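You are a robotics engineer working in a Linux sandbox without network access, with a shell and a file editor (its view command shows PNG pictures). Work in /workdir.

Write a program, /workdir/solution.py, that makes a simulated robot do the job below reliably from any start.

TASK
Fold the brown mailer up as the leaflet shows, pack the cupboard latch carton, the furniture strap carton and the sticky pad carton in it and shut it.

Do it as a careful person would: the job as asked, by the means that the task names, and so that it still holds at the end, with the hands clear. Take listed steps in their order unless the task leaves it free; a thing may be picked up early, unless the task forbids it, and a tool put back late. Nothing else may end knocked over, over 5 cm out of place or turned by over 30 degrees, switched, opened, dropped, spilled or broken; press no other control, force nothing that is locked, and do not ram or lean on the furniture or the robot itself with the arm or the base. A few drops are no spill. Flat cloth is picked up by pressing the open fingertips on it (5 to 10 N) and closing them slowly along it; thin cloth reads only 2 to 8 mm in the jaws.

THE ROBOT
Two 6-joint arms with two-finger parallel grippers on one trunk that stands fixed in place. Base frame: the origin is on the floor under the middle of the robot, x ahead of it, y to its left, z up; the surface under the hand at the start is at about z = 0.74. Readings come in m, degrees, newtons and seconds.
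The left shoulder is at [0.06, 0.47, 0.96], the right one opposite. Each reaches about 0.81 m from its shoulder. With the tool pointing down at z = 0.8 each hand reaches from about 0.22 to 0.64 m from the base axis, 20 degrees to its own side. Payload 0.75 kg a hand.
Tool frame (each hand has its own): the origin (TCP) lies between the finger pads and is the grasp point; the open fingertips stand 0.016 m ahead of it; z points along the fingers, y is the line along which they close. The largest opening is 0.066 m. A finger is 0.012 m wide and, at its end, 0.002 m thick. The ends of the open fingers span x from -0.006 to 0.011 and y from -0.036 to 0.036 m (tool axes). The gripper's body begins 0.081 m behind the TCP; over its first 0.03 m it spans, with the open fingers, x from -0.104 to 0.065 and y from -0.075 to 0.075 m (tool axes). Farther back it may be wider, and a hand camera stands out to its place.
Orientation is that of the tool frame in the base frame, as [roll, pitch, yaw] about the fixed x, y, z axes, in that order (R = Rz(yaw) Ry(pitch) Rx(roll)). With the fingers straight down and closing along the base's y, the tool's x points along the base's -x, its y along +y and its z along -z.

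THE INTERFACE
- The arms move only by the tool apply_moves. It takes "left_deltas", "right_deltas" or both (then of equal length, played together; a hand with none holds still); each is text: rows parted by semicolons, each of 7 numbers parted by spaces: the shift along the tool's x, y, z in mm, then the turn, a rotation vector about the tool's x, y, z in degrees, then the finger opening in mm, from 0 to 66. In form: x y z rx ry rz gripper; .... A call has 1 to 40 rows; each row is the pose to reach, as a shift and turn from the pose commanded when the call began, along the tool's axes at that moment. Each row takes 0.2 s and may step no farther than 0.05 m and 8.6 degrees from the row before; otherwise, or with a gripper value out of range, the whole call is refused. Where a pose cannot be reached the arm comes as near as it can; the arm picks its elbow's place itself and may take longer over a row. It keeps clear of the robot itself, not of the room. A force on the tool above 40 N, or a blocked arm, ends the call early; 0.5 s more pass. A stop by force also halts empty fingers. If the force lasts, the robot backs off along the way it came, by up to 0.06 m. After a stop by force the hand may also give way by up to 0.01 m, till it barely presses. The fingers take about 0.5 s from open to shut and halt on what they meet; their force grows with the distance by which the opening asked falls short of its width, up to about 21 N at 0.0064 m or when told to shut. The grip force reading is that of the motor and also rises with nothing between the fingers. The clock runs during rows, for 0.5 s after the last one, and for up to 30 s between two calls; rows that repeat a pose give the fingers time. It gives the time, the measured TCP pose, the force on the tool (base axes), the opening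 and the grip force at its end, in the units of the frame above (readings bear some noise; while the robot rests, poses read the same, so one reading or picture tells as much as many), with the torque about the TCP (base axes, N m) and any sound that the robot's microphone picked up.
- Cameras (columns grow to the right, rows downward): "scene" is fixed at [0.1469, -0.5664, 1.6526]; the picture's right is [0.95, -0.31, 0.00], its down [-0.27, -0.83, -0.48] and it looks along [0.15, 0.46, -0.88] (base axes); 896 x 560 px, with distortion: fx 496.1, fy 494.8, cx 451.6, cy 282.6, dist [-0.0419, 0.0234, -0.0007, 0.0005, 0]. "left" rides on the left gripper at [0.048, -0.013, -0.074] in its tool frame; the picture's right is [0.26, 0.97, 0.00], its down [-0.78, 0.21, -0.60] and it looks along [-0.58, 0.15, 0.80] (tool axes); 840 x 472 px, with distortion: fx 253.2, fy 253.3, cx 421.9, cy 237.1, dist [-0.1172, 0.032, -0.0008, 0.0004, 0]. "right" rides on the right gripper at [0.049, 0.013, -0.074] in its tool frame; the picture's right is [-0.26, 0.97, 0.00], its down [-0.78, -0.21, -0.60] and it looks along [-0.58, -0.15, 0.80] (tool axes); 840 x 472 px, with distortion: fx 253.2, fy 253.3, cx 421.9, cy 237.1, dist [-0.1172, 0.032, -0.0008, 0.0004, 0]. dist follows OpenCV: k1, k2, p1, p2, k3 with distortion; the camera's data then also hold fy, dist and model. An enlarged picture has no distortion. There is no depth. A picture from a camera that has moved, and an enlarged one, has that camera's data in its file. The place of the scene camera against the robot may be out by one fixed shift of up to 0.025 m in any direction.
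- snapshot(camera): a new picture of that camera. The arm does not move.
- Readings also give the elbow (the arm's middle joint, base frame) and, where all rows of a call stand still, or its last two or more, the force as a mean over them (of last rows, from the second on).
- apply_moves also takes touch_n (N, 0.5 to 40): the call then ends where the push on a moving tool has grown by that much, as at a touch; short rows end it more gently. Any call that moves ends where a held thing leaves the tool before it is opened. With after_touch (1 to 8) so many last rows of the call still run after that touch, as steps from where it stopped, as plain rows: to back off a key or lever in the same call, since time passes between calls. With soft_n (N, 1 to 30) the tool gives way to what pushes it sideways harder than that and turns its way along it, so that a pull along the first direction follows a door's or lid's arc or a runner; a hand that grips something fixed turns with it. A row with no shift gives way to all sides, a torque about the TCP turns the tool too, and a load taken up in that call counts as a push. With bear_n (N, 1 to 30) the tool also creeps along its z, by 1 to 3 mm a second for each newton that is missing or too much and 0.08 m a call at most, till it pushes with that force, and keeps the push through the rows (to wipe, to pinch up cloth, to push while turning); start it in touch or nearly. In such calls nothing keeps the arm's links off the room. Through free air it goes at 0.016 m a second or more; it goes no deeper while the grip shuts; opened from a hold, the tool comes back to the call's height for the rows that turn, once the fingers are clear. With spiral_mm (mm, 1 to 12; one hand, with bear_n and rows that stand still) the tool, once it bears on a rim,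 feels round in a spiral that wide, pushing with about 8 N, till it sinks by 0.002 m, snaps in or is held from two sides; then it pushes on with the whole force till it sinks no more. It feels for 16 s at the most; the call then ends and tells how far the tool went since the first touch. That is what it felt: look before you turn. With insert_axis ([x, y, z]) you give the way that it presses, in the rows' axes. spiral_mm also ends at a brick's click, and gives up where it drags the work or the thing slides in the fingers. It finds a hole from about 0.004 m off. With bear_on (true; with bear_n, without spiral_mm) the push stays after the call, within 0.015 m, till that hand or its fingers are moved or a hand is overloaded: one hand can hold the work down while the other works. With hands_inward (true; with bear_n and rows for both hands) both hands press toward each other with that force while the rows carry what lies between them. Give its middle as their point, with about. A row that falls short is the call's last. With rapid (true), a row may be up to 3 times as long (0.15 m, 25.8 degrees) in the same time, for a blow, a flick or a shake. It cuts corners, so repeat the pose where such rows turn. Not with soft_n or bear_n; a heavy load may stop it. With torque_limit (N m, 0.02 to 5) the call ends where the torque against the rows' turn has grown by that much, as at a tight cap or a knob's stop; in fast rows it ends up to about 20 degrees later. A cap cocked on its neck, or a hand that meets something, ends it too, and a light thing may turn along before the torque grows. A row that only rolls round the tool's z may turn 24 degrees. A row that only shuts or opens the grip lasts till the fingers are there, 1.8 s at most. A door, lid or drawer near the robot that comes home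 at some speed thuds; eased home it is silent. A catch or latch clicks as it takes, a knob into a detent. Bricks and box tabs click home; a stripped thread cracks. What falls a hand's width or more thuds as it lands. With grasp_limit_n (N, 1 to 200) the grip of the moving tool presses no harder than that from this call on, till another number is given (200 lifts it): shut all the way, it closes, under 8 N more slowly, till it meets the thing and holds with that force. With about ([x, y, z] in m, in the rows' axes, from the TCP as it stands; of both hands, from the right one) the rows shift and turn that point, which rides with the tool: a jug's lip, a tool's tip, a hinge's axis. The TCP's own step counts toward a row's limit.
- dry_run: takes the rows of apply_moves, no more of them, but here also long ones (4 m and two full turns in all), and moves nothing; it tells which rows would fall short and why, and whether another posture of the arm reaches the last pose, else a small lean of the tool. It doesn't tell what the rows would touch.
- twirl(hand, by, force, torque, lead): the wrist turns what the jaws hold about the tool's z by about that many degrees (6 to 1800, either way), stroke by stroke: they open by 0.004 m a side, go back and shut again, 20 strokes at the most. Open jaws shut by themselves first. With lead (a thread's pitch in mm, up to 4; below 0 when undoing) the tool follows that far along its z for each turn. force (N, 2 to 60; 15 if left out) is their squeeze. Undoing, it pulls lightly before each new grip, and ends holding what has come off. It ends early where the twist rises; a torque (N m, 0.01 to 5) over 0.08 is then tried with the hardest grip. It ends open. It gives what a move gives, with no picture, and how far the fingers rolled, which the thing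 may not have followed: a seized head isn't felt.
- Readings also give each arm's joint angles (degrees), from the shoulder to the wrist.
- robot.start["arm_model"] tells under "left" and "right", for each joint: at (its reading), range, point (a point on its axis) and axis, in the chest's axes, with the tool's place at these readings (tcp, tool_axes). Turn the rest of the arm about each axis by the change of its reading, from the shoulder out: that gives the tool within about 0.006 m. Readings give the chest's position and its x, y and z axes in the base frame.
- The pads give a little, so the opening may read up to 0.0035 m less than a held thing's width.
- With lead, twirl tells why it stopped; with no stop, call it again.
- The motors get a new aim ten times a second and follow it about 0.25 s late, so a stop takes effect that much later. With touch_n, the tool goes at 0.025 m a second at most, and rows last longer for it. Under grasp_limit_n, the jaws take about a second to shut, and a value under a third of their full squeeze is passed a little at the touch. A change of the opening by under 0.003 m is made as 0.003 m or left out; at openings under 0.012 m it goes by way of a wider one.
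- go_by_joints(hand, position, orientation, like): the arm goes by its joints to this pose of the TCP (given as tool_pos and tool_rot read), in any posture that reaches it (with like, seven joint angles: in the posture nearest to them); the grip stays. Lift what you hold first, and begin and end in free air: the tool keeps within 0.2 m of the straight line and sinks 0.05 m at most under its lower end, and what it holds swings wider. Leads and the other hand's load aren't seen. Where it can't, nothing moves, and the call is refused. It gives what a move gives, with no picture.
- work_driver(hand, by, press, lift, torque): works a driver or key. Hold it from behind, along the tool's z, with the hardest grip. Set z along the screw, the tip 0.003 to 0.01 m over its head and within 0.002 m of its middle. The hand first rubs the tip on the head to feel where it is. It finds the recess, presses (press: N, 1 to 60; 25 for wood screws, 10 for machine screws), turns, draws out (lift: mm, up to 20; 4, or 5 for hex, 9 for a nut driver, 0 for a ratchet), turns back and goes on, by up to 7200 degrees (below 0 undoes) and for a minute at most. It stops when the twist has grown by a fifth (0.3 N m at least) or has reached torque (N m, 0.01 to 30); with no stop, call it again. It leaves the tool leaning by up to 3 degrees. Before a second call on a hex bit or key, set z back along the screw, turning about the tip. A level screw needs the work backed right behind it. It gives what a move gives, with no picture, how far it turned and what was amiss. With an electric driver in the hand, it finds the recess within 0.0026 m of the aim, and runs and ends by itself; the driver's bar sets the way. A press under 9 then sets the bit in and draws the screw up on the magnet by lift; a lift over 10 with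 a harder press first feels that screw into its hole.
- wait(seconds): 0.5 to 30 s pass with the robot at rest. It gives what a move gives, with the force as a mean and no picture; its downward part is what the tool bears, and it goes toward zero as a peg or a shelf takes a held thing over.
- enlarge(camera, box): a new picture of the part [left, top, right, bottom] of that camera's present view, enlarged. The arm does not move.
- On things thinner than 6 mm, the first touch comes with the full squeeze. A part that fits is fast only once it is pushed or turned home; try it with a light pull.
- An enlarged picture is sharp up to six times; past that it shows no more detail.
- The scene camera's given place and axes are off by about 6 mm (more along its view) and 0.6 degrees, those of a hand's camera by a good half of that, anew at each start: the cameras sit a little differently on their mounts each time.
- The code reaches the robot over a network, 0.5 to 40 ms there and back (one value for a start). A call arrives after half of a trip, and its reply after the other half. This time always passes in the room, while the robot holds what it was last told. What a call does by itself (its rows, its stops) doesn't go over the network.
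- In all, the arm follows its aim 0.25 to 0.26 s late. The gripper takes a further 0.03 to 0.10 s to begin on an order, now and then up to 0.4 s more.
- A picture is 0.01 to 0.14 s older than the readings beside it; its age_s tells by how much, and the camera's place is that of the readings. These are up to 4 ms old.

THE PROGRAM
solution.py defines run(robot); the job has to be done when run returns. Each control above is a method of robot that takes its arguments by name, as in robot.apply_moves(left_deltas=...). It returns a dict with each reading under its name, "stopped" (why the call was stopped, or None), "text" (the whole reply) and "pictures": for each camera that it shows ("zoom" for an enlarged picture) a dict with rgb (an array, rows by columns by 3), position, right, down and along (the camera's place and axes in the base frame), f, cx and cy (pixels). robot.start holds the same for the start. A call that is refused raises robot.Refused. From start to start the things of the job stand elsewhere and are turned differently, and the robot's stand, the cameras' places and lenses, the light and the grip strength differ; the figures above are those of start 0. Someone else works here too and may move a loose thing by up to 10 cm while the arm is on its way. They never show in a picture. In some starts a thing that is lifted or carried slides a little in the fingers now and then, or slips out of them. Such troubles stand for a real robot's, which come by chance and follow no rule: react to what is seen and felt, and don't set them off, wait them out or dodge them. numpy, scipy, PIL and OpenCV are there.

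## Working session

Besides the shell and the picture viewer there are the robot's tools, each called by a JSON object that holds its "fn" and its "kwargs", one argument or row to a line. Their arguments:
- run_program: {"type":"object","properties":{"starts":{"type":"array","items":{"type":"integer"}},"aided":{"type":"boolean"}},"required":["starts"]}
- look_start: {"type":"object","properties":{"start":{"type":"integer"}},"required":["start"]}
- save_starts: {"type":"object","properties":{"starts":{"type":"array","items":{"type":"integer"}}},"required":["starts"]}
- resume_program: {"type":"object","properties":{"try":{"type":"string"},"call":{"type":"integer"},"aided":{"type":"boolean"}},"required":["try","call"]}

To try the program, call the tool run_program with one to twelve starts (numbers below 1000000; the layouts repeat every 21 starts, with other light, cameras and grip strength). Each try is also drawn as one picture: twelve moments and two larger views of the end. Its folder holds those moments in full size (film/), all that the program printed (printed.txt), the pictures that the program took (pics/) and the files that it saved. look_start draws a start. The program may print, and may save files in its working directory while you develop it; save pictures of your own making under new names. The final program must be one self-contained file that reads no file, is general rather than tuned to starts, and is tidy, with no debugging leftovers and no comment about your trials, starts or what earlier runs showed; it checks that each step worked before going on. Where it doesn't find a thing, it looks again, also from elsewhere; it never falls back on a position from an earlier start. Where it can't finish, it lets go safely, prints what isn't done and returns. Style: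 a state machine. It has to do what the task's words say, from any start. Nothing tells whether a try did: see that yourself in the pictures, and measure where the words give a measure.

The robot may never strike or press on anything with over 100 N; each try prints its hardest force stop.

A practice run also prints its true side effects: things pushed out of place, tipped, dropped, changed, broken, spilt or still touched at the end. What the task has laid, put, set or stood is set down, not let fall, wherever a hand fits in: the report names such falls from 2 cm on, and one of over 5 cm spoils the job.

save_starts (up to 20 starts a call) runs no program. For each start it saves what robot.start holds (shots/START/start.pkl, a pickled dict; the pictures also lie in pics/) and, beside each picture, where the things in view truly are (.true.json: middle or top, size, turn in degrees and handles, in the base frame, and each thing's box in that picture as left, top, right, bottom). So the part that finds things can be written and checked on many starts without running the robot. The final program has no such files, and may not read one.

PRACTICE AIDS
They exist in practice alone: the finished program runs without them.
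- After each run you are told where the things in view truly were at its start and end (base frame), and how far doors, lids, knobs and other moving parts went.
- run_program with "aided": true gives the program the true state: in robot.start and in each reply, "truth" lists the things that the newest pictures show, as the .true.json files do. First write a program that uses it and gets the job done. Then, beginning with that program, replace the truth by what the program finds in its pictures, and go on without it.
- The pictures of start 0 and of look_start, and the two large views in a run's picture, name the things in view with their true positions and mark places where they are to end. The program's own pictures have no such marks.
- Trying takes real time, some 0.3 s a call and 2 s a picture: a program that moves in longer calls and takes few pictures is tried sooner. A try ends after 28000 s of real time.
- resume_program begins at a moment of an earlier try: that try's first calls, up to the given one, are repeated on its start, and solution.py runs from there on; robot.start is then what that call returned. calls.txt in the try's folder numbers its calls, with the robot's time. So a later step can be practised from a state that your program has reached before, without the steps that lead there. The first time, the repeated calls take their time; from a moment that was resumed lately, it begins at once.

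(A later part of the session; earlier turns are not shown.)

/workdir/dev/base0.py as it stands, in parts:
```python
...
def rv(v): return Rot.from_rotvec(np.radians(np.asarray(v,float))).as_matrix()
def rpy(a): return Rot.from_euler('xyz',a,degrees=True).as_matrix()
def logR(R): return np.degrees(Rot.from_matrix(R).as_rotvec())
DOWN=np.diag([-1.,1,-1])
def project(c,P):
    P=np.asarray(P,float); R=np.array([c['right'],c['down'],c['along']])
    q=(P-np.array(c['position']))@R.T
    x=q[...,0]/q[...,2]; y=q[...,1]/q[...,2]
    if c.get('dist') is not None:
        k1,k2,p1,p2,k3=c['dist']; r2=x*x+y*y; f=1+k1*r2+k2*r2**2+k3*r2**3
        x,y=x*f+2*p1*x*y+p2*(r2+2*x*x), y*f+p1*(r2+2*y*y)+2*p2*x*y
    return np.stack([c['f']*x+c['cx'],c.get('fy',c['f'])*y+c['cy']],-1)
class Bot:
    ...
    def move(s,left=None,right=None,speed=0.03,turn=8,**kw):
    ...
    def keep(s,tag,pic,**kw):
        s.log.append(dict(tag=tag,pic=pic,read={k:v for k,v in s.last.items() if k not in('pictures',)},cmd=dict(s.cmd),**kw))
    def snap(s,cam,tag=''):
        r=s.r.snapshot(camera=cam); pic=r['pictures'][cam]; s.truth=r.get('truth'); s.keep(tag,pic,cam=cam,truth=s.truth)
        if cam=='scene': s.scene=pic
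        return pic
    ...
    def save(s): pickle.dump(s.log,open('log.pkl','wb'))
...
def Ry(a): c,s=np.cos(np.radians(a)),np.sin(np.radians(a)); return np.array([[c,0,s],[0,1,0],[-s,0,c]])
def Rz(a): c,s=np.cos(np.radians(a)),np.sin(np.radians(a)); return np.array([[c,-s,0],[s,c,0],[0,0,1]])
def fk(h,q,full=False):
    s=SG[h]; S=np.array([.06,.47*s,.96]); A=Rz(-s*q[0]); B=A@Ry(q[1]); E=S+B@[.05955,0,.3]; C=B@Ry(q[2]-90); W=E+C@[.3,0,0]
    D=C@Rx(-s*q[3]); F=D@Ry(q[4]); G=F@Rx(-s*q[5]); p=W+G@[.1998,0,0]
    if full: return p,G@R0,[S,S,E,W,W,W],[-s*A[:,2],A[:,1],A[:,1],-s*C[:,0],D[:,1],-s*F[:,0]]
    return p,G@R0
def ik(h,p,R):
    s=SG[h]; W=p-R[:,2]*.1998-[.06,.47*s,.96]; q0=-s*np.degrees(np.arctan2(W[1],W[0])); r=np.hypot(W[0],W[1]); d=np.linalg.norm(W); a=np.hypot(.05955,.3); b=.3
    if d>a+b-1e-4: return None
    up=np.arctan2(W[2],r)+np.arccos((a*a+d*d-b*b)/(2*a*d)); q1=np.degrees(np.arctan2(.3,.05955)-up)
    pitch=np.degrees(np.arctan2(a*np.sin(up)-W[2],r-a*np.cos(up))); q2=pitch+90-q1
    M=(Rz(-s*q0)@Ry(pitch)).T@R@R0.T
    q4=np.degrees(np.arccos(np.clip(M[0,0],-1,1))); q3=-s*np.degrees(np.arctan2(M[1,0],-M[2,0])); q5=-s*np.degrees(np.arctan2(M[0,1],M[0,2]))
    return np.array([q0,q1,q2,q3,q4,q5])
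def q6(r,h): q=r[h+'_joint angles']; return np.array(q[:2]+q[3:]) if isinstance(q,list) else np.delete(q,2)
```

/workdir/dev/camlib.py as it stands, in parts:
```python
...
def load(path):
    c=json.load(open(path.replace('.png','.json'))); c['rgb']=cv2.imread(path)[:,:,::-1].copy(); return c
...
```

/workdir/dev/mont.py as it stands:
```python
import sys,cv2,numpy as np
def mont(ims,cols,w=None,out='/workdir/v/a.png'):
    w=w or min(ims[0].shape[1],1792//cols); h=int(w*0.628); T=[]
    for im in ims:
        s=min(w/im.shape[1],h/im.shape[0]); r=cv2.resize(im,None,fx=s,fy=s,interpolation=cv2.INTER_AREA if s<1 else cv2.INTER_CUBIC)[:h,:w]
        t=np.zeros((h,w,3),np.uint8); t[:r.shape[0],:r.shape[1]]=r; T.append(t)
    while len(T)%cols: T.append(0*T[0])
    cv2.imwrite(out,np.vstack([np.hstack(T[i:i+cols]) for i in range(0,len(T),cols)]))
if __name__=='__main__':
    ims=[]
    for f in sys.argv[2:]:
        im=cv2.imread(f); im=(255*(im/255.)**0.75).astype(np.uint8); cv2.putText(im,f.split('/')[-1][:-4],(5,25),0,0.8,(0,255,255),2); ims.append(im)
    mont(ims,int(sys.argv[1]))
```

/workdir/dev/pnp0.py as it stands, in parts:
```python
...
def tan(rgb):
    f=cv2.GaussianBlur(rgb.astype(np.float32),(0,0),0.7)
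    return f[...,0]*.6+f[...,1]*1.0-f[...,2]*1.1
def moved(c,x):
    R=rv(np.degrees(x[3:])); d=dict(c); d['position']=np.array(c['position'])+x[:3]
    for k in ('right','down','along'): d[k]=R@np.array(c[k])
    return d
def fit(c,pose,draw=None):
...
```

{"fn": "run_program", "kwargs": {
  "starts": [18]
}}

```text
start 18: the program ran to its end; ended at 122 s after 104 calls; force stops 0; side effects: none; picture: runs/005_start18/film.png
truly, at the start (base frame, m): brown mailer middle [0.294, 0.024, 0.741], turned -80.0 degrees; cupboard latch carton middle [0.302, 0.382, 0.748], turned -118.0 degrees; brown mailer inside top [0.298, 0.025, 0.743], turned -80.0 degrees; furniture strap carton middle [0.252, -0.408, 0.748], turned -127.0 degrees; sticky pad carton middle [0.496, -0.275, 0.748], turned -67.0 degrees; brown mailer right inner wall middle [0.328, -0.176, 0.741], turned to 0.0 degrees (shut 90.0, open 0.0); brown mailer right wall top middle [0.321, -0.139, 0.741], turned to 0.0 degrees (shut 90.0, open 0.0); brown mailer back wall middle [0.384, 0.039, 0.741], turned to -0.0 degrees (shut 90.0, open 0.0); brown mailer left back ear middle [0.363, 0.153, 0.741], turned to 0.0 degrees (shut 90.0, open 0.0); brown mailer right outer wall middle [0.315, -0.102, 0.741], turned to -0.0 degrees (shut 90.0, open 0.0); brown mailer left outer wall middle [0.273, 0.15, 0.741], turned to -0.0 degrees (shut 90.0, open 0.0); brown mailer right back ear middle [0.401, -0.074, 0.741], turned to 0.0 degrees (shut 90.0, open 0.0); brown mailer lid middle [0.472, 0.054, 0.741], turned to -0.0 degrees (shut 90.0, open 0.0); brown mailer left wall top middle [0.266, 0.188, 0.741], turned to 0.0 degrees (shut 90.0, open 0.0); brown mailer left lid wing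 middle [0.454, 0.16, 0.741], turned to 0.0 degrees (shut 90.0, open 0.0); brown mailer front wall middle [0.204, 0.009, 0.741], turned to 0.0 degrees (shut 90.0, open 0.0)
truly, at the end (base frame, m): brown mailer middle [0.294, 0.024, 0.741], turned -80.0 degrees; cupboard latch carton middle [0.302, 0.382, 0.748], turned -118.0 degrees; brown mailer inside top [0.298, 0.025, 0.743], turned -80.0 degrees; furniture strap carton middle [0.252, -0.408, 0.748], turned -127.0 degrees; sticky pad carton middle [0.496, -0.275, 0.748], turned -67.0 degrees; brown mailer back wall middle [0.384, 0.039, 0.741], turned to -0.0 degrees (shut 90.0, open 0.0); brown mailer left outer wall middle [0.273, 0.15, 0.741], turned to -0.0 degrees (shut 90.0, open 0.0); brown mailer left back ear middle [0.363, 0.153, 0.741], turned to 0.0 degrees (shut 90.0, open 0.0); brown mailer front wall middle [0.204, 0.009, 0.741], turned to 0.0 degrees (shut 90.0, open 0.0); brown mailer left wall top middle [0.266, 0.188, 0.741], turned to 0.0 degrees (shut 90.0, open 0.0); brown mailer left front ear middle [0.186, 0.123, 0.741], turned to -0.0 degrees (shut 90.0, open 0.0); brown mailer lid middle [0.472, 0.054, 0.741], turned to -0.0 degrees (shut 90.0, open 0.0); brown mailer right back ear middle [0.401, -0.074, 0.741], turned to 0.0 degrees (shut 90.0, open 0.0); brown mailer right outer wall middle [0.315, -0.102, 0.741], turned to -0.0 degrees (shut 90.0, open 0.0); brown mailer left inner wall middle [0.26, 0.225, 0.741], turned to 0.0 degrees (shut 90.0, open 0.0); brown mailer left lid wing middle [0.454, 0.16, 0.741], turned to 0.0 degrees (shut 90.0, open 0.0)
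truly, parts that move: brown mailer right inner wall turns from 90 (shut) to 0 (open) degrees: 0 at the start, 0 to 0 on the way, 0 at the end; brown mailer right wall top turns from 90 (shut) to 0 (open) degrees: 0 at the start, 0 to 0 on the way, 0 at the end; brown mailer back wall turns from 90 (shut) to 0 (open) degrees: -0 at the start, -0 to -0 on the way, -0 at the end; brown mailer left back ear turns from 90 (shut) to 0 (open) degrees: 0 at the start, 0 to 0 on the way, 0 at the end; brown mailer right outer wall turns from 90 (shut) to 0 (open) degrees: -0 at the start, -0 to -0 on the way, -0 at the end; brown mailer left outer wall turns from 90 (shut) to 0 (open) degrees: -0 at the start, -0 to -0 on the way, -0 at the end; brown mailer right back ear turns from 90 (shut) to 0 (open) degrees: 0 at the start, 0 to 0 on the way, 0 at the end; brown mailer lid turns from 90 (shut) to 0 (open) degrees: -0 at the start, -0 to -0 on the way, -0 at the end
2.5  0.6 -3.2] deg [ 0.3  0.1 -0.1] F [-2.4, 3.1, -1.7] w 0.0661 q [55.2, 31.6, 0.0, 85.2, -0.1, 63.5, -4.9]
(2, 0, 0) left t 19.2 pos [0.3342 0.0808 0.8504] err mm [-1.8  0.8 -1.6] deg [ 0.1 -0.  -0. ] F [-2.5, 3.9, -0.9] w 0.0661 q [54.9, 31.6, 0.0, 84.9, -0.1, 63.6, -5.1]
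(2, 0, 0) left t 19.9 pos [0.3358 0.0812 0.8512] err mm [-2.2  1.2 -0.8] deg [ 0.1 -0.  -0.1] F [-3.3, 3.5, -0.3] w 0.0661 q [54.7, 31.6, 0.0, 84.7, -0.1, 63.7, -5.3]
(-2, 0, 0) left t 20.7 pos [0.3358 0.0811 0.8513] err mm [-0.2  1.1 -0.7] deg [ 0.  -0.1 -0.1] F [-1.7, 3.1, -0.6] w 0.0661 q [54.7, 31.6, 0.0, 84.7, -0.1, 63.7, -5.3]
(-2, 0, 0) left t 21.4 pos [0.3358 0.081  0.8514] err mm [ 1.8  1.  -0.6] deg [ 0.  -0.1 -0.1] F [1.2, -1.6, -1.0] w 0.0661 q [54.7, 31.6, 0.0, 84.7, -0.1, 63.7, -5.3]
(-2, 0, 0) left t 22.2 pos [0.3343 0.0809 0.8506] err mm [ 2.3  0.9 -1.4] deg [ 0.2  0.  -0.1] F [3.5, -3.1, 0.1] w 0.0661 q [54.9, 31.6, 0.0, 84.9, -0.1, 63.7, -5.2]
(-2, 0, 0) left t 22.9 pos [0.3317 0.0816 0.849 ] err mm [ 1.7  1.6 -3. ] deg [ 0.4  0.1 -0. ] F [3.8, -5.6, 0.3] w 0.0661 q [55.1, 31.6, 0.0, 85.2, -0.1, 63.6, -5.0]
(0, 2, 0) left t 23.6 pos [0.3308 0.0829 0.8467] err mm [ 0.8  0.9 -5.3] deg [ 0.6  0.2 -0. ] F [4.0, -6.3, -0.6] w 0.0661 q [55.1, 31.6, 0.0, 85.7, -0.1, 63.3, -5.0]
(0, 2, 0) left t 24.4 pos [0.33   0.0841 0.8456] err mm [ 0.   0.1 -6.4] deg [ 0.6  0.3 -0. ] F [4.3, -6.5, -2.3] w 0.0661 q [55.1, 31.6, 0.0, 86.1, -0.1, 63.1, -5.0]
(0, 2, 0) left t 25.1 pos [0.3289 0.0858 0.8454] err mm [-1.1 -0.2 -6.6] deg [ 0.7  0.4 -0. ] F [3.6, -5.6, -1.3] w 0.0661 q [55.1, 31.3, 0.0, 86.6, -0.1, 63.0, -5.0]
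(0, 2, 0) left t 25.8 pos [0.329  0.0879 0.846 ] err mm [-1.  -0.1 -6. ] deg [ 0.7  0.4 -0. ] F [4.7, -7.2, -1.8] w 0.0661 q [54.9, 31.0, 0.0, 87.1, -0.1, 62.8, -5.1]
(0, -2, 0) left t 26.6 pos [0.3292 0.0877 0.8461] err mm [-0.8  1.7 -5.9] deg [ 0.6  0.4 -0. ] F [1.9, -1.7, -1.7] w 0.0661 q [54.9, 30.9, 0.0, 87.1, -0.1, 62.7, -5.1]
(0, -2, 0) left t 27.3 pos [0.3295 0.0872 0.8466] err mm [-0.5  3.2 -5.4] deg [ 0.5  0.3 -0. ] F [-1.1, 1.9, -2.2] w 0.0661 q [54.9, 30.9, 0.0, 87.0, -0.1, 62.7, -5.1]
(0, -2, 0) left t 28.0 pos [0.3306 0.0854 0.8485] err mm [ 0.6  3.4 -3.5] deg [ 0.3  0.1 -0. ] F [-2.2, 2.4, -1.3] w 0.0661 q [54.9, 30.9, 0.0, 86.5, -0.1, 62.9, -5.1]
(0, -2, 0) left t 28.8 pos [0.3307 0.0825 0.8513] err mm [ 0.7  2.5 -0.7] deg [ 0.1 -0.1 -0. ] F [-2.2, 4.2, -0.6] w 0.0661 q [55.1, 30.9, 0.0, 86.0, -0.1, 63.1, -4.9]
real 14.023695230484009
real 82.28677248954773
```

```bash
cd /workdir; head -20 runs/005_start18/printed.txt | cut -c1-170; cat > dev/cal0.py <<'E'
from pnp0 import *
from scipy.optimize import least_squares
poses=np.load('/workdir/poses.npy')
run,st=sys.argv[1],int(sys.argv[2])
L=pickle.load(open(f'/workdir/runs/{run}/log.pkl','rb')); D=[]
for e in L:
    h=e['cam']; c=e['pic']; p=np.array(e['read'][h+'_tool_pos']); R=rpy(e['read'][h+'_tool_rot'])
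    x,n,m,rms,sd=fit(c,poses[st]); cc=moved(c,x)
    if n<100 or n<.85*m: print('bad',n,m); continue
    C=np.array([cc['right'],cc['down'],cc['along']]).T; C0=np.array([c['right'],c['down'],c['along']]).T
    D.append(dict(h=h,q=q6(e['read'],h),p=p,R=R,cp=cc['position'],C=C,c0=np.array(c['position']),C0=C0,sd=sd,qc=ik(h,*e['cmd'][h])))
pickle.dump(D,open(f'/workdir/dev/cal_{run}.pkl','wb'))
E
python3 dev/cal0.py 005_start18 18; cat > dev/cal1.py <<'E'
from base0 import *
import sys
from scipy.optimize import least_squares
D=pickle.load(open(sys.argv[1],'rb')); h=sys.argv[2]; D=[d for d in D if d['h']==h]
print('cam in tool',np.mean([d['R'].T@(d['c0']-d['p']) for d in D],0),np.std([d['R'].T@(d['c0']-d['p']) for d in D],0))
print('fk vs read',np.std([fk(h,d['q'])[0]-d['p'] for d in D],0),np.mean([fk(h,d['q'])[0]-d['p'] for d in D],0))
def grav(q):
    p,R,P,A=fk(h,q,True); ms=[(0.8,(P[1]+P[2])/2,2),(0.7,(P[2]+P[3])/2,3),(0.9,p-R[:,2]*.11,6)]
    return np.array([sum(A[j]@np.cross(c-P[j],[0,0,-9.81*m]) for m,c,k in ms if j<k) for j in range(6)])
for d in D: d['g']=grav(d['q']); d['pf'],d['Rf']=fk(h,d['q'])
def res(x,use):
    x=x*use; r=[]
    for d in D:
        dq=x[:6]+x[12:18]*(d['g']-D[0]['g'])+x[24:30]*np.tanh((d['qc']-d['q'])/.1)+x[30:36]*(d['q']-D[0]['q'])/100
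        p,R=fk(h,d['q']+dq); T=R@d['Rf'].T
        cp=p+T@(d['c0']-d['pf'])+R@x[6:9]/1000; C=R@rv(x[9:12])@R.T@T@d['C0']
        B=rv(x[21:24]); cp=B@(cp-[.3,0,.74])+[.3,0,.74]+x[18:21]/1000; C=B@C
        dR=d['C']@C.T; e=d['cp']-cp+(dR-np.eye(3))@(d['p']-d['c0'])
        r+=[*(e*1000),*(logR(dR)*3)]
    return np.r_[r,x*.03]
def go(name,*rs):
    use=np.zeros(36)
    for a,b in rs: use[a:b]=1
    x=least_squares(res,np.zeros(36),args=(use,)).x*use; r=res(x,use)[:-36].reshape(-1,6)
    print(name,np.round(np.sqrt((r**2).mean(0))/[1,1,1,3,3,3],2))
    for a,b in rs: print('     ',np.round(x[a:b],2))
go('none')
go('q',(0,6)); go('q+cam',(0,6),(6,12)); go('q+cam+base',(0,6),(6,12),(18,24)); go('q+cam+grav',(0,6),(6,12),(12,18)); go('q+cam+grav+base',(0,6),(6,12),(12,18),(18,24));go('q+cam+grav+base+lash',(0,6),(6,12),(12,18),(18,24),(24,30));go('q+cam+grav+base+gain',(0,6),(6,12),(12,18),(18,24),(30,36))
E
cd dev; python3 cal1.py cal_005_start18.pkl left
```

```text
 left t 4.3 pos [0.3317 0.0792 0.8576] err mm [ 1.7 -0.8  7.6] deg [-0.4 -0.3  0.6] F [0.9, -1.6, 1.4] w 0.0661 q [55.2, 30.7, 0.0, 85.1, -0.1, 63.8, -4.2]
 left t 5.8 pos [0.332  0.0792 0.8569] err mm [ 2.  -0.8  6.9] deg [-0.4 -0.3  0.6] F [0.2, 0.0, 2.7] w 0.0661 q [55.2, 30.7, 0.0, 85.2, -0.1, 63.6, -4.2]
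 left t 7.4 pos [0.3319 0.0794 0.8565] err mm [ 1.9 -0.6  6.5] deg [-0.4 -0.3  0.6] F [-0.3, 0.0, 2.8] w 0.0661 q [55.2, 30.7, 0.0, 85.2, -0.1, 63.6, -4.2]
 left t 8.9 pos [0.3315 0.0795 0.856 ] err mm [ 1.5 -0.5  6. ] deg [-0.3 -0.3  0.6] F [0.2, 0.9, 2.1] w 0.0661 q [55.2, 30.8, 0.0, 85.2, -0.1, 63.6, -4.2]
(0, 0, -2) left t 9.6 pos [0.3319 0.0792 0.8547] err mm [ 1.9 -0.8  6.7] deg [-0.3 -0.3  0.6] F [-0.3, 0.5, 2.3] w 0.0661 q [55.2, 30.9, 0.0, 85.3, -0.1, 63.4, -4.2]
(0, 0, -2) left t 10.4 pos [0.3319 0.079  0.8525] err mm [ 1.9 -1.   6.5] deg [-0.4 -0.3  0.5] F [1.2, 0.8, 1.2] w 0.0661 q [55.2, 31.2, 0.0, 85.3, -0.1, 63.1, -4.2]
(0, 0, -2) left t 11.1 pos [0.3318 0.0786 0.8508] err mm [ 1.8 -1.4  6.8] deg [-0.3 -0.4  0.5] F [1.4, -1.1, 2.1] w 0.0661 q [55.3, 31.3, 0.0, 85.4, -0.1, 62.8, -4.2]
(0, 0, -2) left t 11.8 pos [0.3318 0.0786 0.8483] err mm [ 1.8 -1.4  6.3] deg [-0.3 -0.3  0.5] F [0.4, -1.4, 2.4] w 0.0661 q [55.3, 31.6, 0.0, 85.5, -0.1, 62.6, -4.2]
(0, 0, -2) left t 12.6 pos [0.3319 0.0784 0.8475] err mm [ 1.9 -1.6  7.5] deg [-0.3 -0.4  0.5] F [0.6, -1.5, 2.5] w 0.0661 q [55.3, 31.7, 0.0, 85.5, -0.1, 62.4, -4.2]
(0, 0, 2) left t 13.3 pos [0.3317 0.0787 0.8471] err mm [ 1.7 -1.3  5.1] deg [-0.3 -0.3  0.5] F [1.8, -2.4, 1.7] w 0.0661 q [55.3, 31.7, 0.0, 85.6, -0.1, 62.4, -4.2]
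(0, 0, 2) left t 14.1 pos [0.3316 0.0786 0.8469] err mm [ 1.6 -1.4  2.9] deg [-0.2 -0.4  0.5] F [-0.1, -0.6, 1.1] w 0.0661 q [55.3, 31.7, 0.0, 85.6, -0.1, 62.4, -4.2]
(0, 0, 2) left t 14.8 pos [0.331  0.0797 0.8469] err mm [ 1.  -0.3  0.9] deg [-0.  -0.1  0.4] F [0.4, -0.1, 0.1] w 0.0661 q [55.3, 31.7, 0.0, 85.6, -0.1, 62.7, -4.3]
(0, 0, 2) left t 15.5 pos [0.331  0.0798 0.8469] err mm [ 1.  -0.2 -1.1] deg [-0.  -0.1  0.2] F [1.1, -1.0, -0.6] w 0.0661 q [55.3, 31.7, 0.0, 85.6, -0.1, 62.7, -4.5]
(0, 0, 2) left t 16.3 pos [0.3307 0.0802 0.8469] err mm [ 0.7  0.2 -3.1] deg [ 0.1 -0.   0.2] F [0.2, -1.2, -1.2] w 0.0661 q [55.3, 31.7, 0.0, 85.6, -0.1, 62.8, -4.5]
(0, 0, 2) left t 17.0 pos [0.3302 0.0811 0.8472] err mm [ 0.2  1.1 -4.8] deg [0.4 0.1 0.1] F [-0.8, 0.9, -2.0] w 0.0661 q [55.3, 31.7, 0.0, 85.6, -0.1, 63.2, -4.6]
(2, 0, 0) left t 17.7 pos [0.33   0.0813 0.8474] err mm [-2.   1.3 -4.6] deg [0.5 0.2 0.1] F [-2.3, 2.4, -1.5] w 0.0661 q [55.3, 31.6, 0.0, 85.6, -0.1, 63.3, -4.7]
(2, 0, 0) left t 18.5 pos [0.3315 0.0806 0.8488] err mm [-2.5  0.6 -3.2] deg [ 0.3  0.1 -0.1] F [-2.4, 3.1, -1.7] w 0.0661 q [55.2, 31.6, 0.0, 85.2, -0.1, 63.5, -4.9]
(2, 0, 0) left t 19.2 pos [0.3342 0.0808 0.8504] err mm [-1.8  0.8 -1.6] deg [ 0.1 -0.  -0. ] F [-2.5, 3.9, -0.9] w 0.0661 q [54.9, 31.6, 0.0, 84.9, -0.1, 63.6, -5.1]
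(2, 0, 0) left t 19.9 pos [0.3358 0.0812 0.8512] err mm [-2.2  1.2 -0.8] deg [ 0.1 -0.  -0.1] F [-3.3, 3.5, -0.3] w 0.0661 q [54.7, 31.6, 0.0, 84.7, -0.1, 63.7, -5.3]
(-2, 0, 0) left t 20.7 pos [0.3358 0.0811 0.8513] err mm [-0.2  1.1 -0.7] deg [ 0.  -0.1 -0.1] F [-1.7, 3.1, -0.6] w 0.0661 q [54.7, 31.6, 0.0, 84.7, -0.1, 63.7, -5.3]
cam in tool [ 0.0476 -0.0126 -0.073 ] [0.0002 0.0002 0.0002]
fk vs read [0.0003 0.0003 0.0003] [-0. -0.  0.]
none [4.25 5.84 4.49 2.93 2.07 5.7 ]
q [4.   3.57 1.59 0.31 0.29 0.2 ]
      [ 0.67 -0.45 -0.09 -3.05  1.6  -3.69]
q+cam [0.6  1.03 0.88 0.18 0.15 0.12]
      [ 0.73  0.79 -0.79 -3.    1.32 -5.5 ]
      [ 4.63 -1.53 -7.92  0.02 -0.26 -1.78]
q+cam+base [0.29 0.46 0.33 0.08 0.09 0.06]
      [  0.39   0.62   0.09  -2.55   1.05 -10.21]
      [ 3.51 -5.7  -9.08  0.09 -0.27 -6.41]
      [ 1.93 -3.88  0.97  0.05 -0.69 -0.44]
q+cam+grav [0.61 0.93 0.86 0.15 0.18 0.11]
      [ 0.74  0.91 -0.79 -3.12  1.24 -7.42]
      [ 4.16 -3.3  -8.47  0.02 -0.26 -3.71]
      [-0.   -0.04 -0.03 -0.55  0.27  0.  ]
q+cam+grav+base [0.29 0.4  0.28 0.09 0.09 0.06]
      [ 0.38  0.55  0.12 -2.54  0.99 -7.28]
      [ 4.41 -3.11 -9.16  0.1  -0.26 -3.47]
      [-0.   -0.02  0.17 -0.07 -0.14  0.  ]
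      [ 1.99 -3.99  0.65  0.09 -0.67 -0.45]
q+cam+grav+base+lash [0.27 0.4  0.26 0.09 0.09 0.06]
      [ 0.39  0.45  0.1  -2.57  1.01 -6.91]
      [ 4.5  -2.74 -9.19  0.1  -0.27 -3.1 ]
      [-0.   -0.03  0.14 -0.15 -0.15  0.  ]
      [ 1.77 -3.51 -0.49  0.18 -0.59 -0.43]
      [ 0.02  0.01 -0.   -0.02 -0.01 -0.  ]
q+cam+grav+base+gain [0.29 0.28 0.27 0.07 0.08 0.08]
      [ 0.41  0.35  0.14 -2.57  1.   -3.62]
      [ 5.34  0.28 -9.91  0.1  -0.26  0.2 ]
      [ 0.   -0.   -0.02 -0.18 -0.36  0.  ]
      [ 1.71 -3.37 -1.9   0.25 -0.54 -0.43]
      [-0.33 -0.6  -0.61  0.04 -0.39 -0.01]
```

```bash
cd /workdir; cat > dev/e1.py <<'E'
def run(robot):
    b=Bot(robot)
    import os; print(os.getcwd(), os.path.exists('/workdir/poses.npy'))
    b.move(right=[([0.3,-0.4,0.98],DOWN,66)])
    h='left'
    for g in (66,44,22,0):
        b.move(left=[([0.33,0.08,0.80],Rz(-80)@Ry(15)@DOWN,g),(None,None),(None,None)]); b.snap(h)
        r=robot.enlarge(camera='left',box=[300,130,540,280]); b.keep('z',r['pictures']['zoom'],cam='leftzoom')
    # the right camera looks at the left gripper
    b.move(right=[([0.36,-0.16,0.86],Rz(90)@Ry(-20)@DOWN,66)],left=[([0.36,0.06,0.80],Rz(-90)@DOWN,0)])
    for yaw in (-90,-45,0,-135,-180):
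      for g in (0,66):
        b.move(left=[([0.36,0.06,0.80],Rz(yaw)@DOWN,g),(None,None),(None,None)])
        pic=b.snap('right') if yaw==-90 and g==0 else pic
        c=project(pic,[0.36,0.06,0.835])
        r=robot.enlarge(camera='right',box=[int(x) for x in (c[0]-110,c[1]-69,c[0]+110,c[1]+69)]); b.keep('z',r['pictures']['zoom'],cam='rightzoom')
    b.save()
E
cat dev/base0.py dev/e1.py > solution.py
```

```text
(no output)
```

{"fn": "run_program", "kwargs": {
  "starts": [18]
}}

```text
start 18: the program ran to its end; ended at 33 s after 35 calls; force stops 0; side effects: none; picture: runs/006_start18/film.png
truly, at the start (base frame, m): brown mailer middle [0.294, 0.024, 0.741], turned -80.0 degrees; cupboard latch carton middle [0.302, 0.382, 0.748], turned -118.0 degrees; brown mailer inside top [0.298, 0.025, 0.743], turned -80.0 degrees; furniture strap carton middle [0.252, -0.408, 0.748], turned -127.0 degrees; sticky pad carton middle [0.496, -0.275, 0.748], turned -67.0 degrees; brown mailer right inner wall middle [0.328, -0.176, 0.741], turned to 0.0 degrees (shut 90.0, open 0.0); brown mailer right wall top middle [0.321, -0.139, 0.741], turned to 0.0 degrees (shut 90.0, open 0.0); brown mailer back wall middle [0.384, 0.039, 0.741], turned to -0.0 degrees (shut 90.0, open 0.0); brown mailer left back ear middle [0.363, 0.153, 0.741], turned to 0.0 degrees (shut 90.0, open 0.0); brown mailer right outer wall middle [0.315, -0.102, 0.741], turned to -0.0 degrees (shut 90.0, open 0.0); brown mailer left outer wall middle [0.273, 0.15, 0.741], turned to -0.0 degrees (shut 90.0, open 0.0); brown mailer right back ear middle [0.401, -0.074, 0.741], turned to 0.0 degrees (shut 90.0, open 0.0); brown mailer lid middle [0.472, 0.054, 0.741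], turned to -0.0 degrees (shut 90.0, open 0.0); brown mailer left wall top middle [0.266, 0.188, 0.741], turned to 0.0 degrees (shut 90.0, open 0.0); brown mailer left lid wing middle [0.454, 0.16, 0.741], turned to 0.0 degrees (shut 90.0, open 0.0); brown mailer front wall middle [0.204, 0.009, 0.741], turned to 0.0 degrees (shut 90.0, open 0.0)
truly, at the end (base frame, m): brown mailer middle [0.294, 0.024, 0.741], turned -80.0 degrees; cupboard latch carton middle [0.302, 0.382, 0.748], turned -118.0 degrees; brown mailer inside top [0.298, 0.025, 0.743], turned -80.0 degrees; furniture strap carton middle [0.252, -0.408, 0.748], turned -127.0 degrees; sticky pad carton middle [0.496, -0.275, 0.748], turned -67.0 degrees; brown mailer back wall middle [0.384, 0.039, 0.741], turned to -0.0 degrees (shut 90.0, open 0.0); brown mailer left back ear middle [0.363, 0.153, 0.741], turned to 0.0 degrees (shut 90.0, open 0.0); brown mailer lid middle [0.472, 0.054, 0.741], turned to -0.0 degrees (shut 90.0, open 0.0); brown mailer right inner wall middle [0.328, -0.176, 0.741], turned to 0.0 degrees (shut 90.0, open 0.0); brown mailer right wall top middle [0.321, -0.139, 0.741], turned to 0.0 degrees (shut 90.0, open 0.0); brown mailer left outer wall middle [0.273, 0.15, 0.741], turned to -0.0 degrees (shut 90.0, open 0.0); brown mailer right outer wall middle [0.315, -0.102, 0.741], turned to -0.0 degrees (shut 90.0, open 0.0); brown mailer left lid wing middle [0.454, 0.16, 0.741], turned to 0.0 degrees (shut 90.0, open 0.0); brown mailer right back ear middle [0.401, -0.074, 0.741], turned to 0.0 degrees (shut 90.0, open 0.0); brown mailer left wall top middle [0.266, 0.188, 0.741], turned to 0.0 degrees (shut 90.0, open 0.0); brown mailer front wall middle [0.204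, 0.009, 0.741], turned to 0.0 degrees (shut 90.0, open 0.0)
truly, parts that move: brown mailer right inner wall turns from 90 (shut) to 0 (open) degrees: 0 at the start, 0 to 0 on the way, 0 at the end; brown mailer right wall top turns from 90 (shut) to 0 (open) degrees: 0 at the start, 0 to 0 on the way, 0 at the end; brown mailer back wall turns from 90 (shut) to 0 (open) degrees: -0 at the start, -0 to -0 on the way, -0 at the end; brown mailer left back ear turns from 90 (shut) to 0 (open) degrees: 0 at the start, 0 to 0 on the way, 0 at the end; brown mailer right outer wall turns from 90 (shut) to 0 (open) degrees: -0 at the start, -0 to -0 on the way, -0 at the end; brown mailer left outer wall turns from 90 (shut) to 0 (open) degrees: -0 at the start, -0 to -0 on the way, -0 at the end; brown mailer right back ear turns from 90 (shut) to 0 (open) degrees: 0 at the start, 0 to 0 on the way, 0 at the end; brown mailer lid turns from 90 (shut) to 0 (open) degrees: -0 at the start, -0 to -0 on the way, -0 at the end
/workdir/runs/006_start18 True
```

```bash
cd /workdir/runs/006*/pics; ls *zoom.png; python3 /workdir/dev/mont.py 2 $(ls 0*_zoom.png | sed -n '1p;4p;5p;6p;9p;10p')
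```

```text
005_zoom.png
008_zoom.png
011_zoom.png
014_zoom.png
019_zoom.png
021_zoom.png
023_zoom.png
026_zoom.png
028_zoom.png
030_zoom.png
033_zoom.png
035_zoom.png
037_zoom.png
040_zoom.png
```

View /workdir/v/a.png

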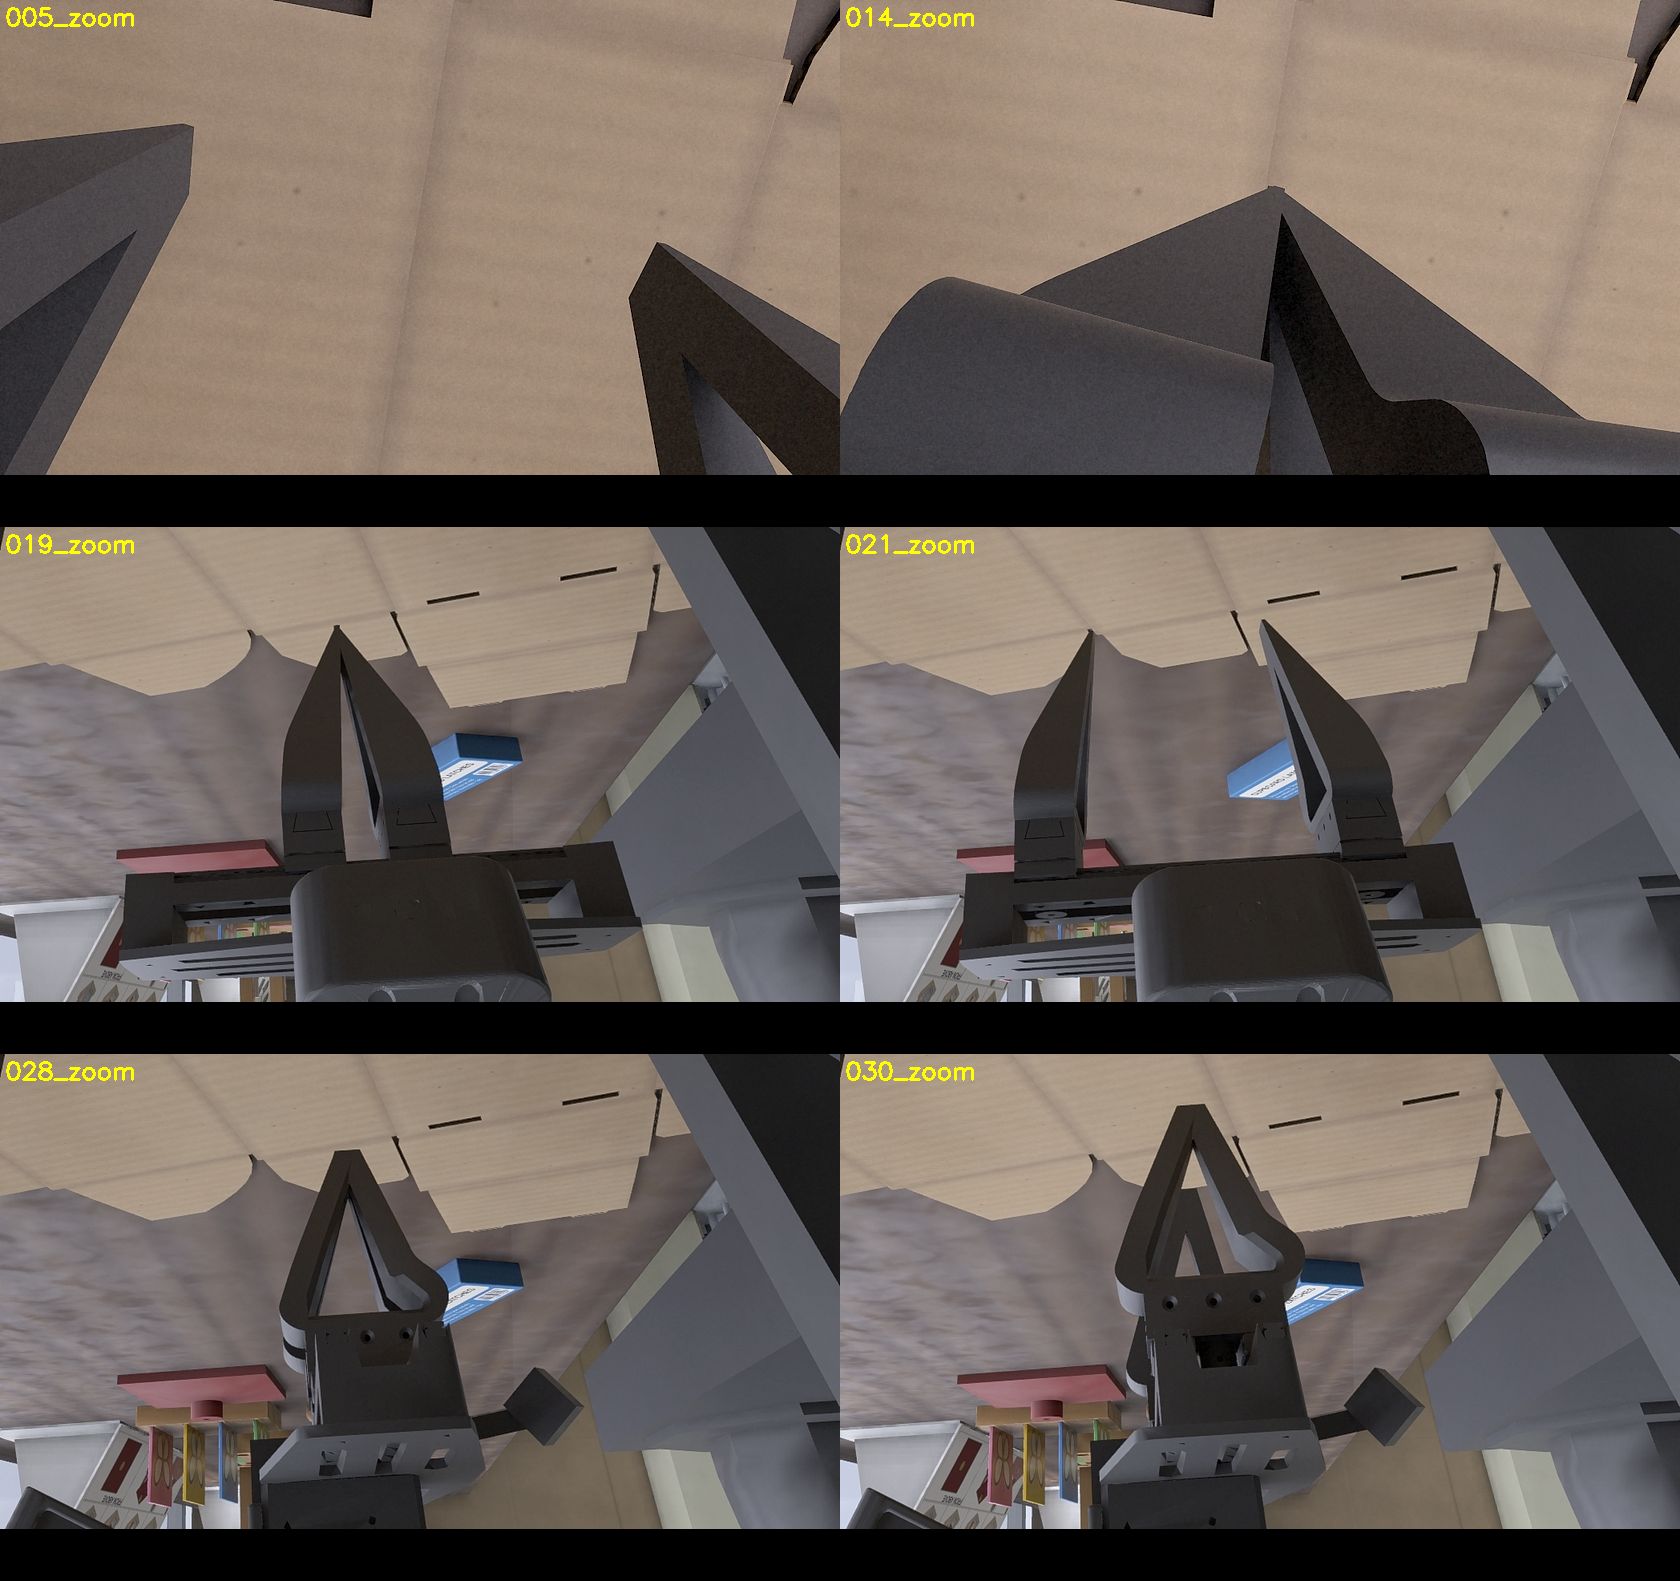

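```bash
cd /workdir/dev; cat > fing0.py <<'E'
from pnp0 import *
L=pickle.load(open('/workdir/runs/006_start18/log.pkl','rb'))
Z=[e for e in L if e['cam']=='leftzoom']
for e in Z:
    c=e['pic']; F=tan(c['rgb']); m=(F<0.62*np.percentile(F,80)).astype(np.uint8)
    F2=cv2.resize(F,None,fx=4,fy=4,interpolation=cv2.INTER_CUBIC); m=(F2<0.58*np.percentile(F,80)).astype(np.uint8)
    cs,_=cv2.findContours(m,cv2.RETR_EXTERNAL,cv2.CHAIN_APPROX_NONE)
    print(e['read']['left_gripper_width'],c['f'],c['cx'],c['cy'],c['rgb'].shape)
    for k in sorted([k for k in cs if cv2.contourArea(k)>200000],key=lambda k:k[:,0,0].min()):
        print('  ',np.round((cv2.approxPolyDP(k,5,True)[:,0]+.5)/4-.5,1).tolist())
E
python3 fing0.py
```

```text
0.0661 767.7 426.6 340.0 (475, 840, 3)
   [[192.6, 126.1], [179.6, 123.4], [-0.4, 143.1], [-0.4, 474.4], [45.6, 474.4], [188.4, 193.9]]
   [[656.4, 242.1], [628.4, 299.1], [659.1, 474.4], [776.1, 474.4], [757.9, 437.4], [791.6, 474.4], [839.4, 474.4], [839.4, 343.6], [668.9, 245.4]]
0.0439 767.7 426.6 340.0 (475, 840, 3)
   [[275.9, 146.6], [267.1, 144.1], [-0.4, 190.1], [-0.4, 474.4], [157.9, 474.4], [267.4, 212.6]]
   [[584.6, 224.9], [559.9, 281.9], [583.1, 474.4], [702.4, 474.4], [697.1, 461.1], [707.4, 474.4], [839.4, 474.4], [839.4, 376.6], [596.6, 227.4]]
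0.022 767.7 426.6 340.0 (475, 840, 3)
   [[357.6, 167.4], [348.1, 164.1], [59.1, 240.1], [-0.4, 258.9], [-0.4, 474.4], [262.9, 474.4], [342.1, 236.9]]
   [[510.9, 207.1], [489.9, 264.6], [502.1, 474.4], [839.4, 474.4], [839.4, 420.9], [521.9, 208.4]]
0.0 767.7 426.6 340.0 (475, 840, 3)
   [[839.4, 432.4], [744.1, 418.4], [697.9, 381.1], [446.1, 193.6], [443.6, 188.4], [428.4, 185.4], [425.9, 188.6], [217.9, 274.9], [179.9, 294.1], [112.9, 276.6], [95.1, 279.6], [82.1, 286.9], [58.6, 309.4], [41.1, 333.4], [20.6, 368.4], [-0.4, 412.9], [-0.4, 474.4], [839.4, 474.4]]
```

```bash
cd /workdir/dev; cat > fing1.py <<'E'
from pnp0 import *
from scipy.optimize import least_squares
for h in ('left','right'):
    Cs=[];ps=[]
    for s in range(20):
        d=pickle.load(open(f'/workdir/shots/{s}/start.pkl','rb')); c=d['pictures'][h]; R=rpy(d[h+'_tool_rot'])
        Cs.append(R.T@np.array([c['right'],c['down'],c['along']]).T); ps.append(R.T@(c['position']-np.array(d[h+'_tool_pos'])))
    print(h,np.mean(Cs,0).T,np.mean(ps,0)*1000,np.std(ps,0)*1000)
    if h=='left': C0=Rot.from_matrix(np.mean(Cs,0)).as_matrix()
L=pickle.load(open('/workdir/runs/006_start18/log.pkl','rb'))
Z=[e for e in L if e['cam']=='leftzoom'][:3]
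def pts(x,w,s):
    # A,B,B2,A',A2'
    P=np.array([[8.5,x[6],16],[x[7],x[8],x[9]],[x[10],x[11],-20],[x[12],x[13],x[14]],[x[15],x[16],-20]]); P[:,1]=s*(P[:,1]+w/2); return P
def proj(x,P,c):
    q=(P-x[:3])@(rv(x[3:6])@C0); return q[...,:2]/q[...,2:]*c['f']+[c['cx'],c['cy']]
x=np.array([52,-13,-83,0,0,0, -.3, -3.5,-.3,16, -19,4, 9,1,15,19,18.])
obs=[[(192.6,126.1),(188.4,193.9),(45.6,474.4),(179.6,123.4),(-.4,143.1),(656.4,242.1),(628.4,299.1),(659.1,474.4),(668.9,245.4),(839.4,343.6)],
[(275.9,146.6),(267.4,212.6),(157.9,474.4),(267.1,144.1),(-.4,190.1),(584.6,224.9),(559.9,281.9),(583.1,474.4),(596.6,227.4),(839.4,376.6)],
[(357.6,167.4),(342.1,236.9),(262.9,474.4),(348.1,164.1),(59.1,240.1),(510.9,207.1),(489.9,264.6),(502.1,474.4),(521.9,208.4),(839.4,420.9)]]
E=[]
for e,o in zip(Z,obs):
    c=e['pic']; F=tan(c['rgb']); o=np.array(o)
    for s,k in ((-1,0),(1,5)):
        for a,b in ((0,1),(1,2),(3,4)):
            A,B=o[k+a],o[k+b]; t=(B-A)/np.linalg.norm(B-A); n=np.array([-t[1],t[0]]); S=np.arange(-4,4.01,.25)
            for f in np.linspace(.15,.85,12):
                p=A+(B-A)*f; q=p+S[:,None]*n; v=map_coordinates(F,[q[:,1],q[:,0]],order=3); g=abs(np.gradient(v)); g=np.maximum(g-.4*g.max(),0)
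                E.append((c,e['read']['left_gripper_width']*1000,s,a,b,p+n*(g@S)/g.sum()))
def res(x):
    r=[]
    for c,w,s,a,b,p in E:
        u=proj(x,pts(x,w,s),c); t=u[b]-u[a]; t/=np.linalg.norm(t); r.append(t[0]*(p-u[a])[1]-t[1]*(p-u[a])[0])
    for e,o in zip(Z,obs):
        for s,k in ((-1,0),(1,5)):
            u=proj(x,pts(x,e['read']['left_gripper_width']*1000,s),e['pic'])
            r+=list((u[[0,1,3]]-np.array(o)[[k,k+1,k+3]]).ravel()*.3)
    return np.r_[r,x[3:6]*[.3,3,.3]]
o=least_squares(res,x); x=o.x; print(x[:6],np.sqrt(np.mean(o.fun[:len(E)]**2))); print(pts(x,0,1)); print(np.sqrt(np.diag(np.linalg.inv(o.jac.T@o.jac)))*.2)
E
python3 fing1.py
```

```text
left [[ 0.2559  0.9667 -0.0001]
 [-0.7758  0.2053 -0.5966]
 [-0.5768  0.1527  0.8025]] [ 48.5657 -12.8902 -74.2133] [0.341  0.2217 0.3396]
right [[-0.2559  0.9667 -0.0001]
 [-0.7758 -0.2054 -0.5966]
 [-0.5768 -0.1526  0.8026]] [ 48.6764  12.8857 -74.0002] [0.4592 0.458  0.1666]
[ 52.9324 -13.2428 -81.7663   0.0299  -0.      -0.201 ] 0.2712725585529065
[[  8.5      0.0291  16.    ]
 [ -1.2854  -0.106   15.589 ]
 [-14.3537   3.5189 -20.    ]
 [  8.6146   1.7133  15.908 ]
 [ 15.5675  17.7385 -20.    ]]
[0.1228 0.0452 0.0756 0.0206 0.0667 0.0138 0.0135 0.0556 0.0111 0.0776 0.0931 0.0202 0.07   0.0373 0.1342 0.0673 0.0712]
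```

```bash
cd /workdir/dev; python3 - <<'E'
from base0 import *
L=pickle.load(open('/workdir/runs/005_start18/log.pkl','rb')); h='left'
prev=None;X=[]
for e in L:
    p,R=e['cmd'][h]; qc=ik(h,p,R); q=ik(h,np.array(e['read'][h+'_tool_pos']),rpy(e['read'][h+'_tool_rot']))
    if prev is not None:
        d=logR(prev[1].T@R); qb=ik(h,p+(prev[0]-p)*.08,R@rv(-d*.08)); X.append((qc-qb,qc-q))
    prev=(p,R)
X=np.array(X)
for j in range(6):
    for s in (1,-1):
        k=X[:,0,j]*s>.15; print(j,s,k.sum(),np.round(np.median(X[k,1,j]),2),np.round(X[k,1,j].std(),2), np.round(X[k,1,j][:14],2))
E
```

```text
0 1 20 0.13 0.12 [ 0.21  0.13 -0.02  0.26  0.26  0.15 -0.03  0.29  0.16  0.1   0.02  0.11 -0.06  0.38]
0 -1 14 -0.04 0.1 [ 0.01  0.12  0.09 -0.04 -0.14  0.02  0.16  0.   -0.18 -0.04 -0.12 -0.11 -0.13 -0.14]
1 1 21 0.5 0.24 [ 0.5   0.64 -0.39  0.32  0.71  0.28  0.5   0.53  0.61  0.29  0.46  0.54  0.4   0.57]
1 -1 13 -0.77 0.24 [-0.61 -0.54 -1.21 -1.16 -0.97 -0.69 -1.04 -0.9  -0.52 -0.77 -0.54 -1.08 -0.68]
2 1 16 0.4 0.13 [0.23 0.31 0.29 0.05 0.51 0.49 0.41 0.47 0.2  0.4  0.4  0.26 0.5  0.36]
2 -1 18 -0.45 0.25 [-0.34 -0.72 -0.28 -0.72 -0.55 -0.48 -0.74 -0.04 -0.06 -0.26 -0.56 -0.13 -0.33 -0.56]
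3 1 15 0.07 0.26 [ 0.    0.28  0.01 -0.23  0.07  0.27 -0.37 -0.11  0.47 -0.04  0.33  0.54  0.53  0.22]
3 -1 17 -0.16 0.27 [-0.22 -0.14 -0.12  0.06 -0.4  -0.31 -0.1  -0.61 -0.08  0.27 -0.6  -0.51 -0.42 -0.16]
4 1 18 0.1 0.21 [-0.04  0.29 -0.06  0.39  0.02  0.13  0.14 -0.11 -0.15 -0.13  0.33 -0.22  0.07  0.25]
4 -1 15 -0.44 0.21 [-0.01 -0.22 -0.55  0.14 -0.46 -0.44 -0.49 -0.05 -0.23 -0.54 -0.32 -0.17 -0.48 -0.49]
5 1 17 0.37 0.19 [ 0.18  0.29  0.37  0.38  0.41  0.43  0.17  0.46  0.72  0.01  0.2  -0.03  0.58  0.16]
5 -1 18 -0.12 0.25 [ 0.04 -0.27 -0.18 -0.26  0.04 -0.45 -0.36 -0.04  0.09  0.08  0.37  0.17 -0.3  -0.06]
```

```bash
cd /workdir/dev; python3 - <<'E'
from base0 import *
L=pickle.load(open('/workdir/runs/005_start18/log.pkl','rb')); h='left'
X=[]
for e in L:
    p,R=e['cmd'][h]; qc=ik(h,p,R); r=e['read']; q=ik(h,np.array(r[h+'_tool_pos']),rpy(r[h+'_tool_rot']))
    p,R,P,A=fk(h,q,True); F=np.array(r[h+'_wrist_force']); T=np.array(r[h+'_ft_torque'])
    X.append((np.radians(qc-q),[A[j]@(T+np.cross(p-P[j],F)) for j in range(6)]))
X=np.array(X)
for j in range(6):
    k=np.polyfit(X[:,0,j],X[:,1,j],1); print(j,k,np.corrcoef(X[:,0,j],X[:,1,j])[0,1],np.percentile(X[:,1,j],[10,90]))
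E
python3 - <<'E'
import sys; sys.path.insert(0,'/workdir/dev')
from pnp0 import *
from mont import mont
poses=np.load('/workdir/poses.npy'); ims=[]
for s in (2,3,13,14,17,12):
    c=pickle.load(open(f'/workdir/shots/{s}/start.pkl','rb'))['pictures']['scene']
    X,Y=np.meshgrid(np.arange(0,900,1.6)/1000,np.arange(560,-640,-1.6)/1000)
    m=project(c,np.stack([X,Y,0*X+.74],-1)).astype(np.float32); im=cv2.remap(c['rgb'],m[...,0],m[...,1],cv2.INTER_LINEAR)[:,:,::-1].copy()
    for x in range(0,900,100): cv2.line(im,(int(x/1.6),0),(int(x/1.6),750),(0,255,255),1)
    for y in range(-600,560,100): cv2.line(im,(0,int((560-y)/1.6)),(562,int((560-y)/1.6)),(0,255,255) if y else (0,0,255),1)
    ims.append(im)
cv2.imwrite('/workdir/v/a.png',np.vstack([np.hstack(ims[:3]),np.hstack(ims[3:])]))
E
```

```text
0 [-35.3508   0.0971] -0.24286012836260512 [-0.3682  0.5445]
1 [5.7905 0.3793] 0.1303971588911022 [-0.0423  0.8353]
2 [-192.8101    0.09  ] -0.8641524807317192 [-1.8689  2.1602]
3 [-9.1864 -0.0227] -0.3273457587593688 [-0.2112  0.1882]
4 [63.631   0.2965] 0.29595350649233 [-1.165   1.4446]
5 [0.18   0.0043] 0.02801683928851093 [-0.039   0.0457]
```

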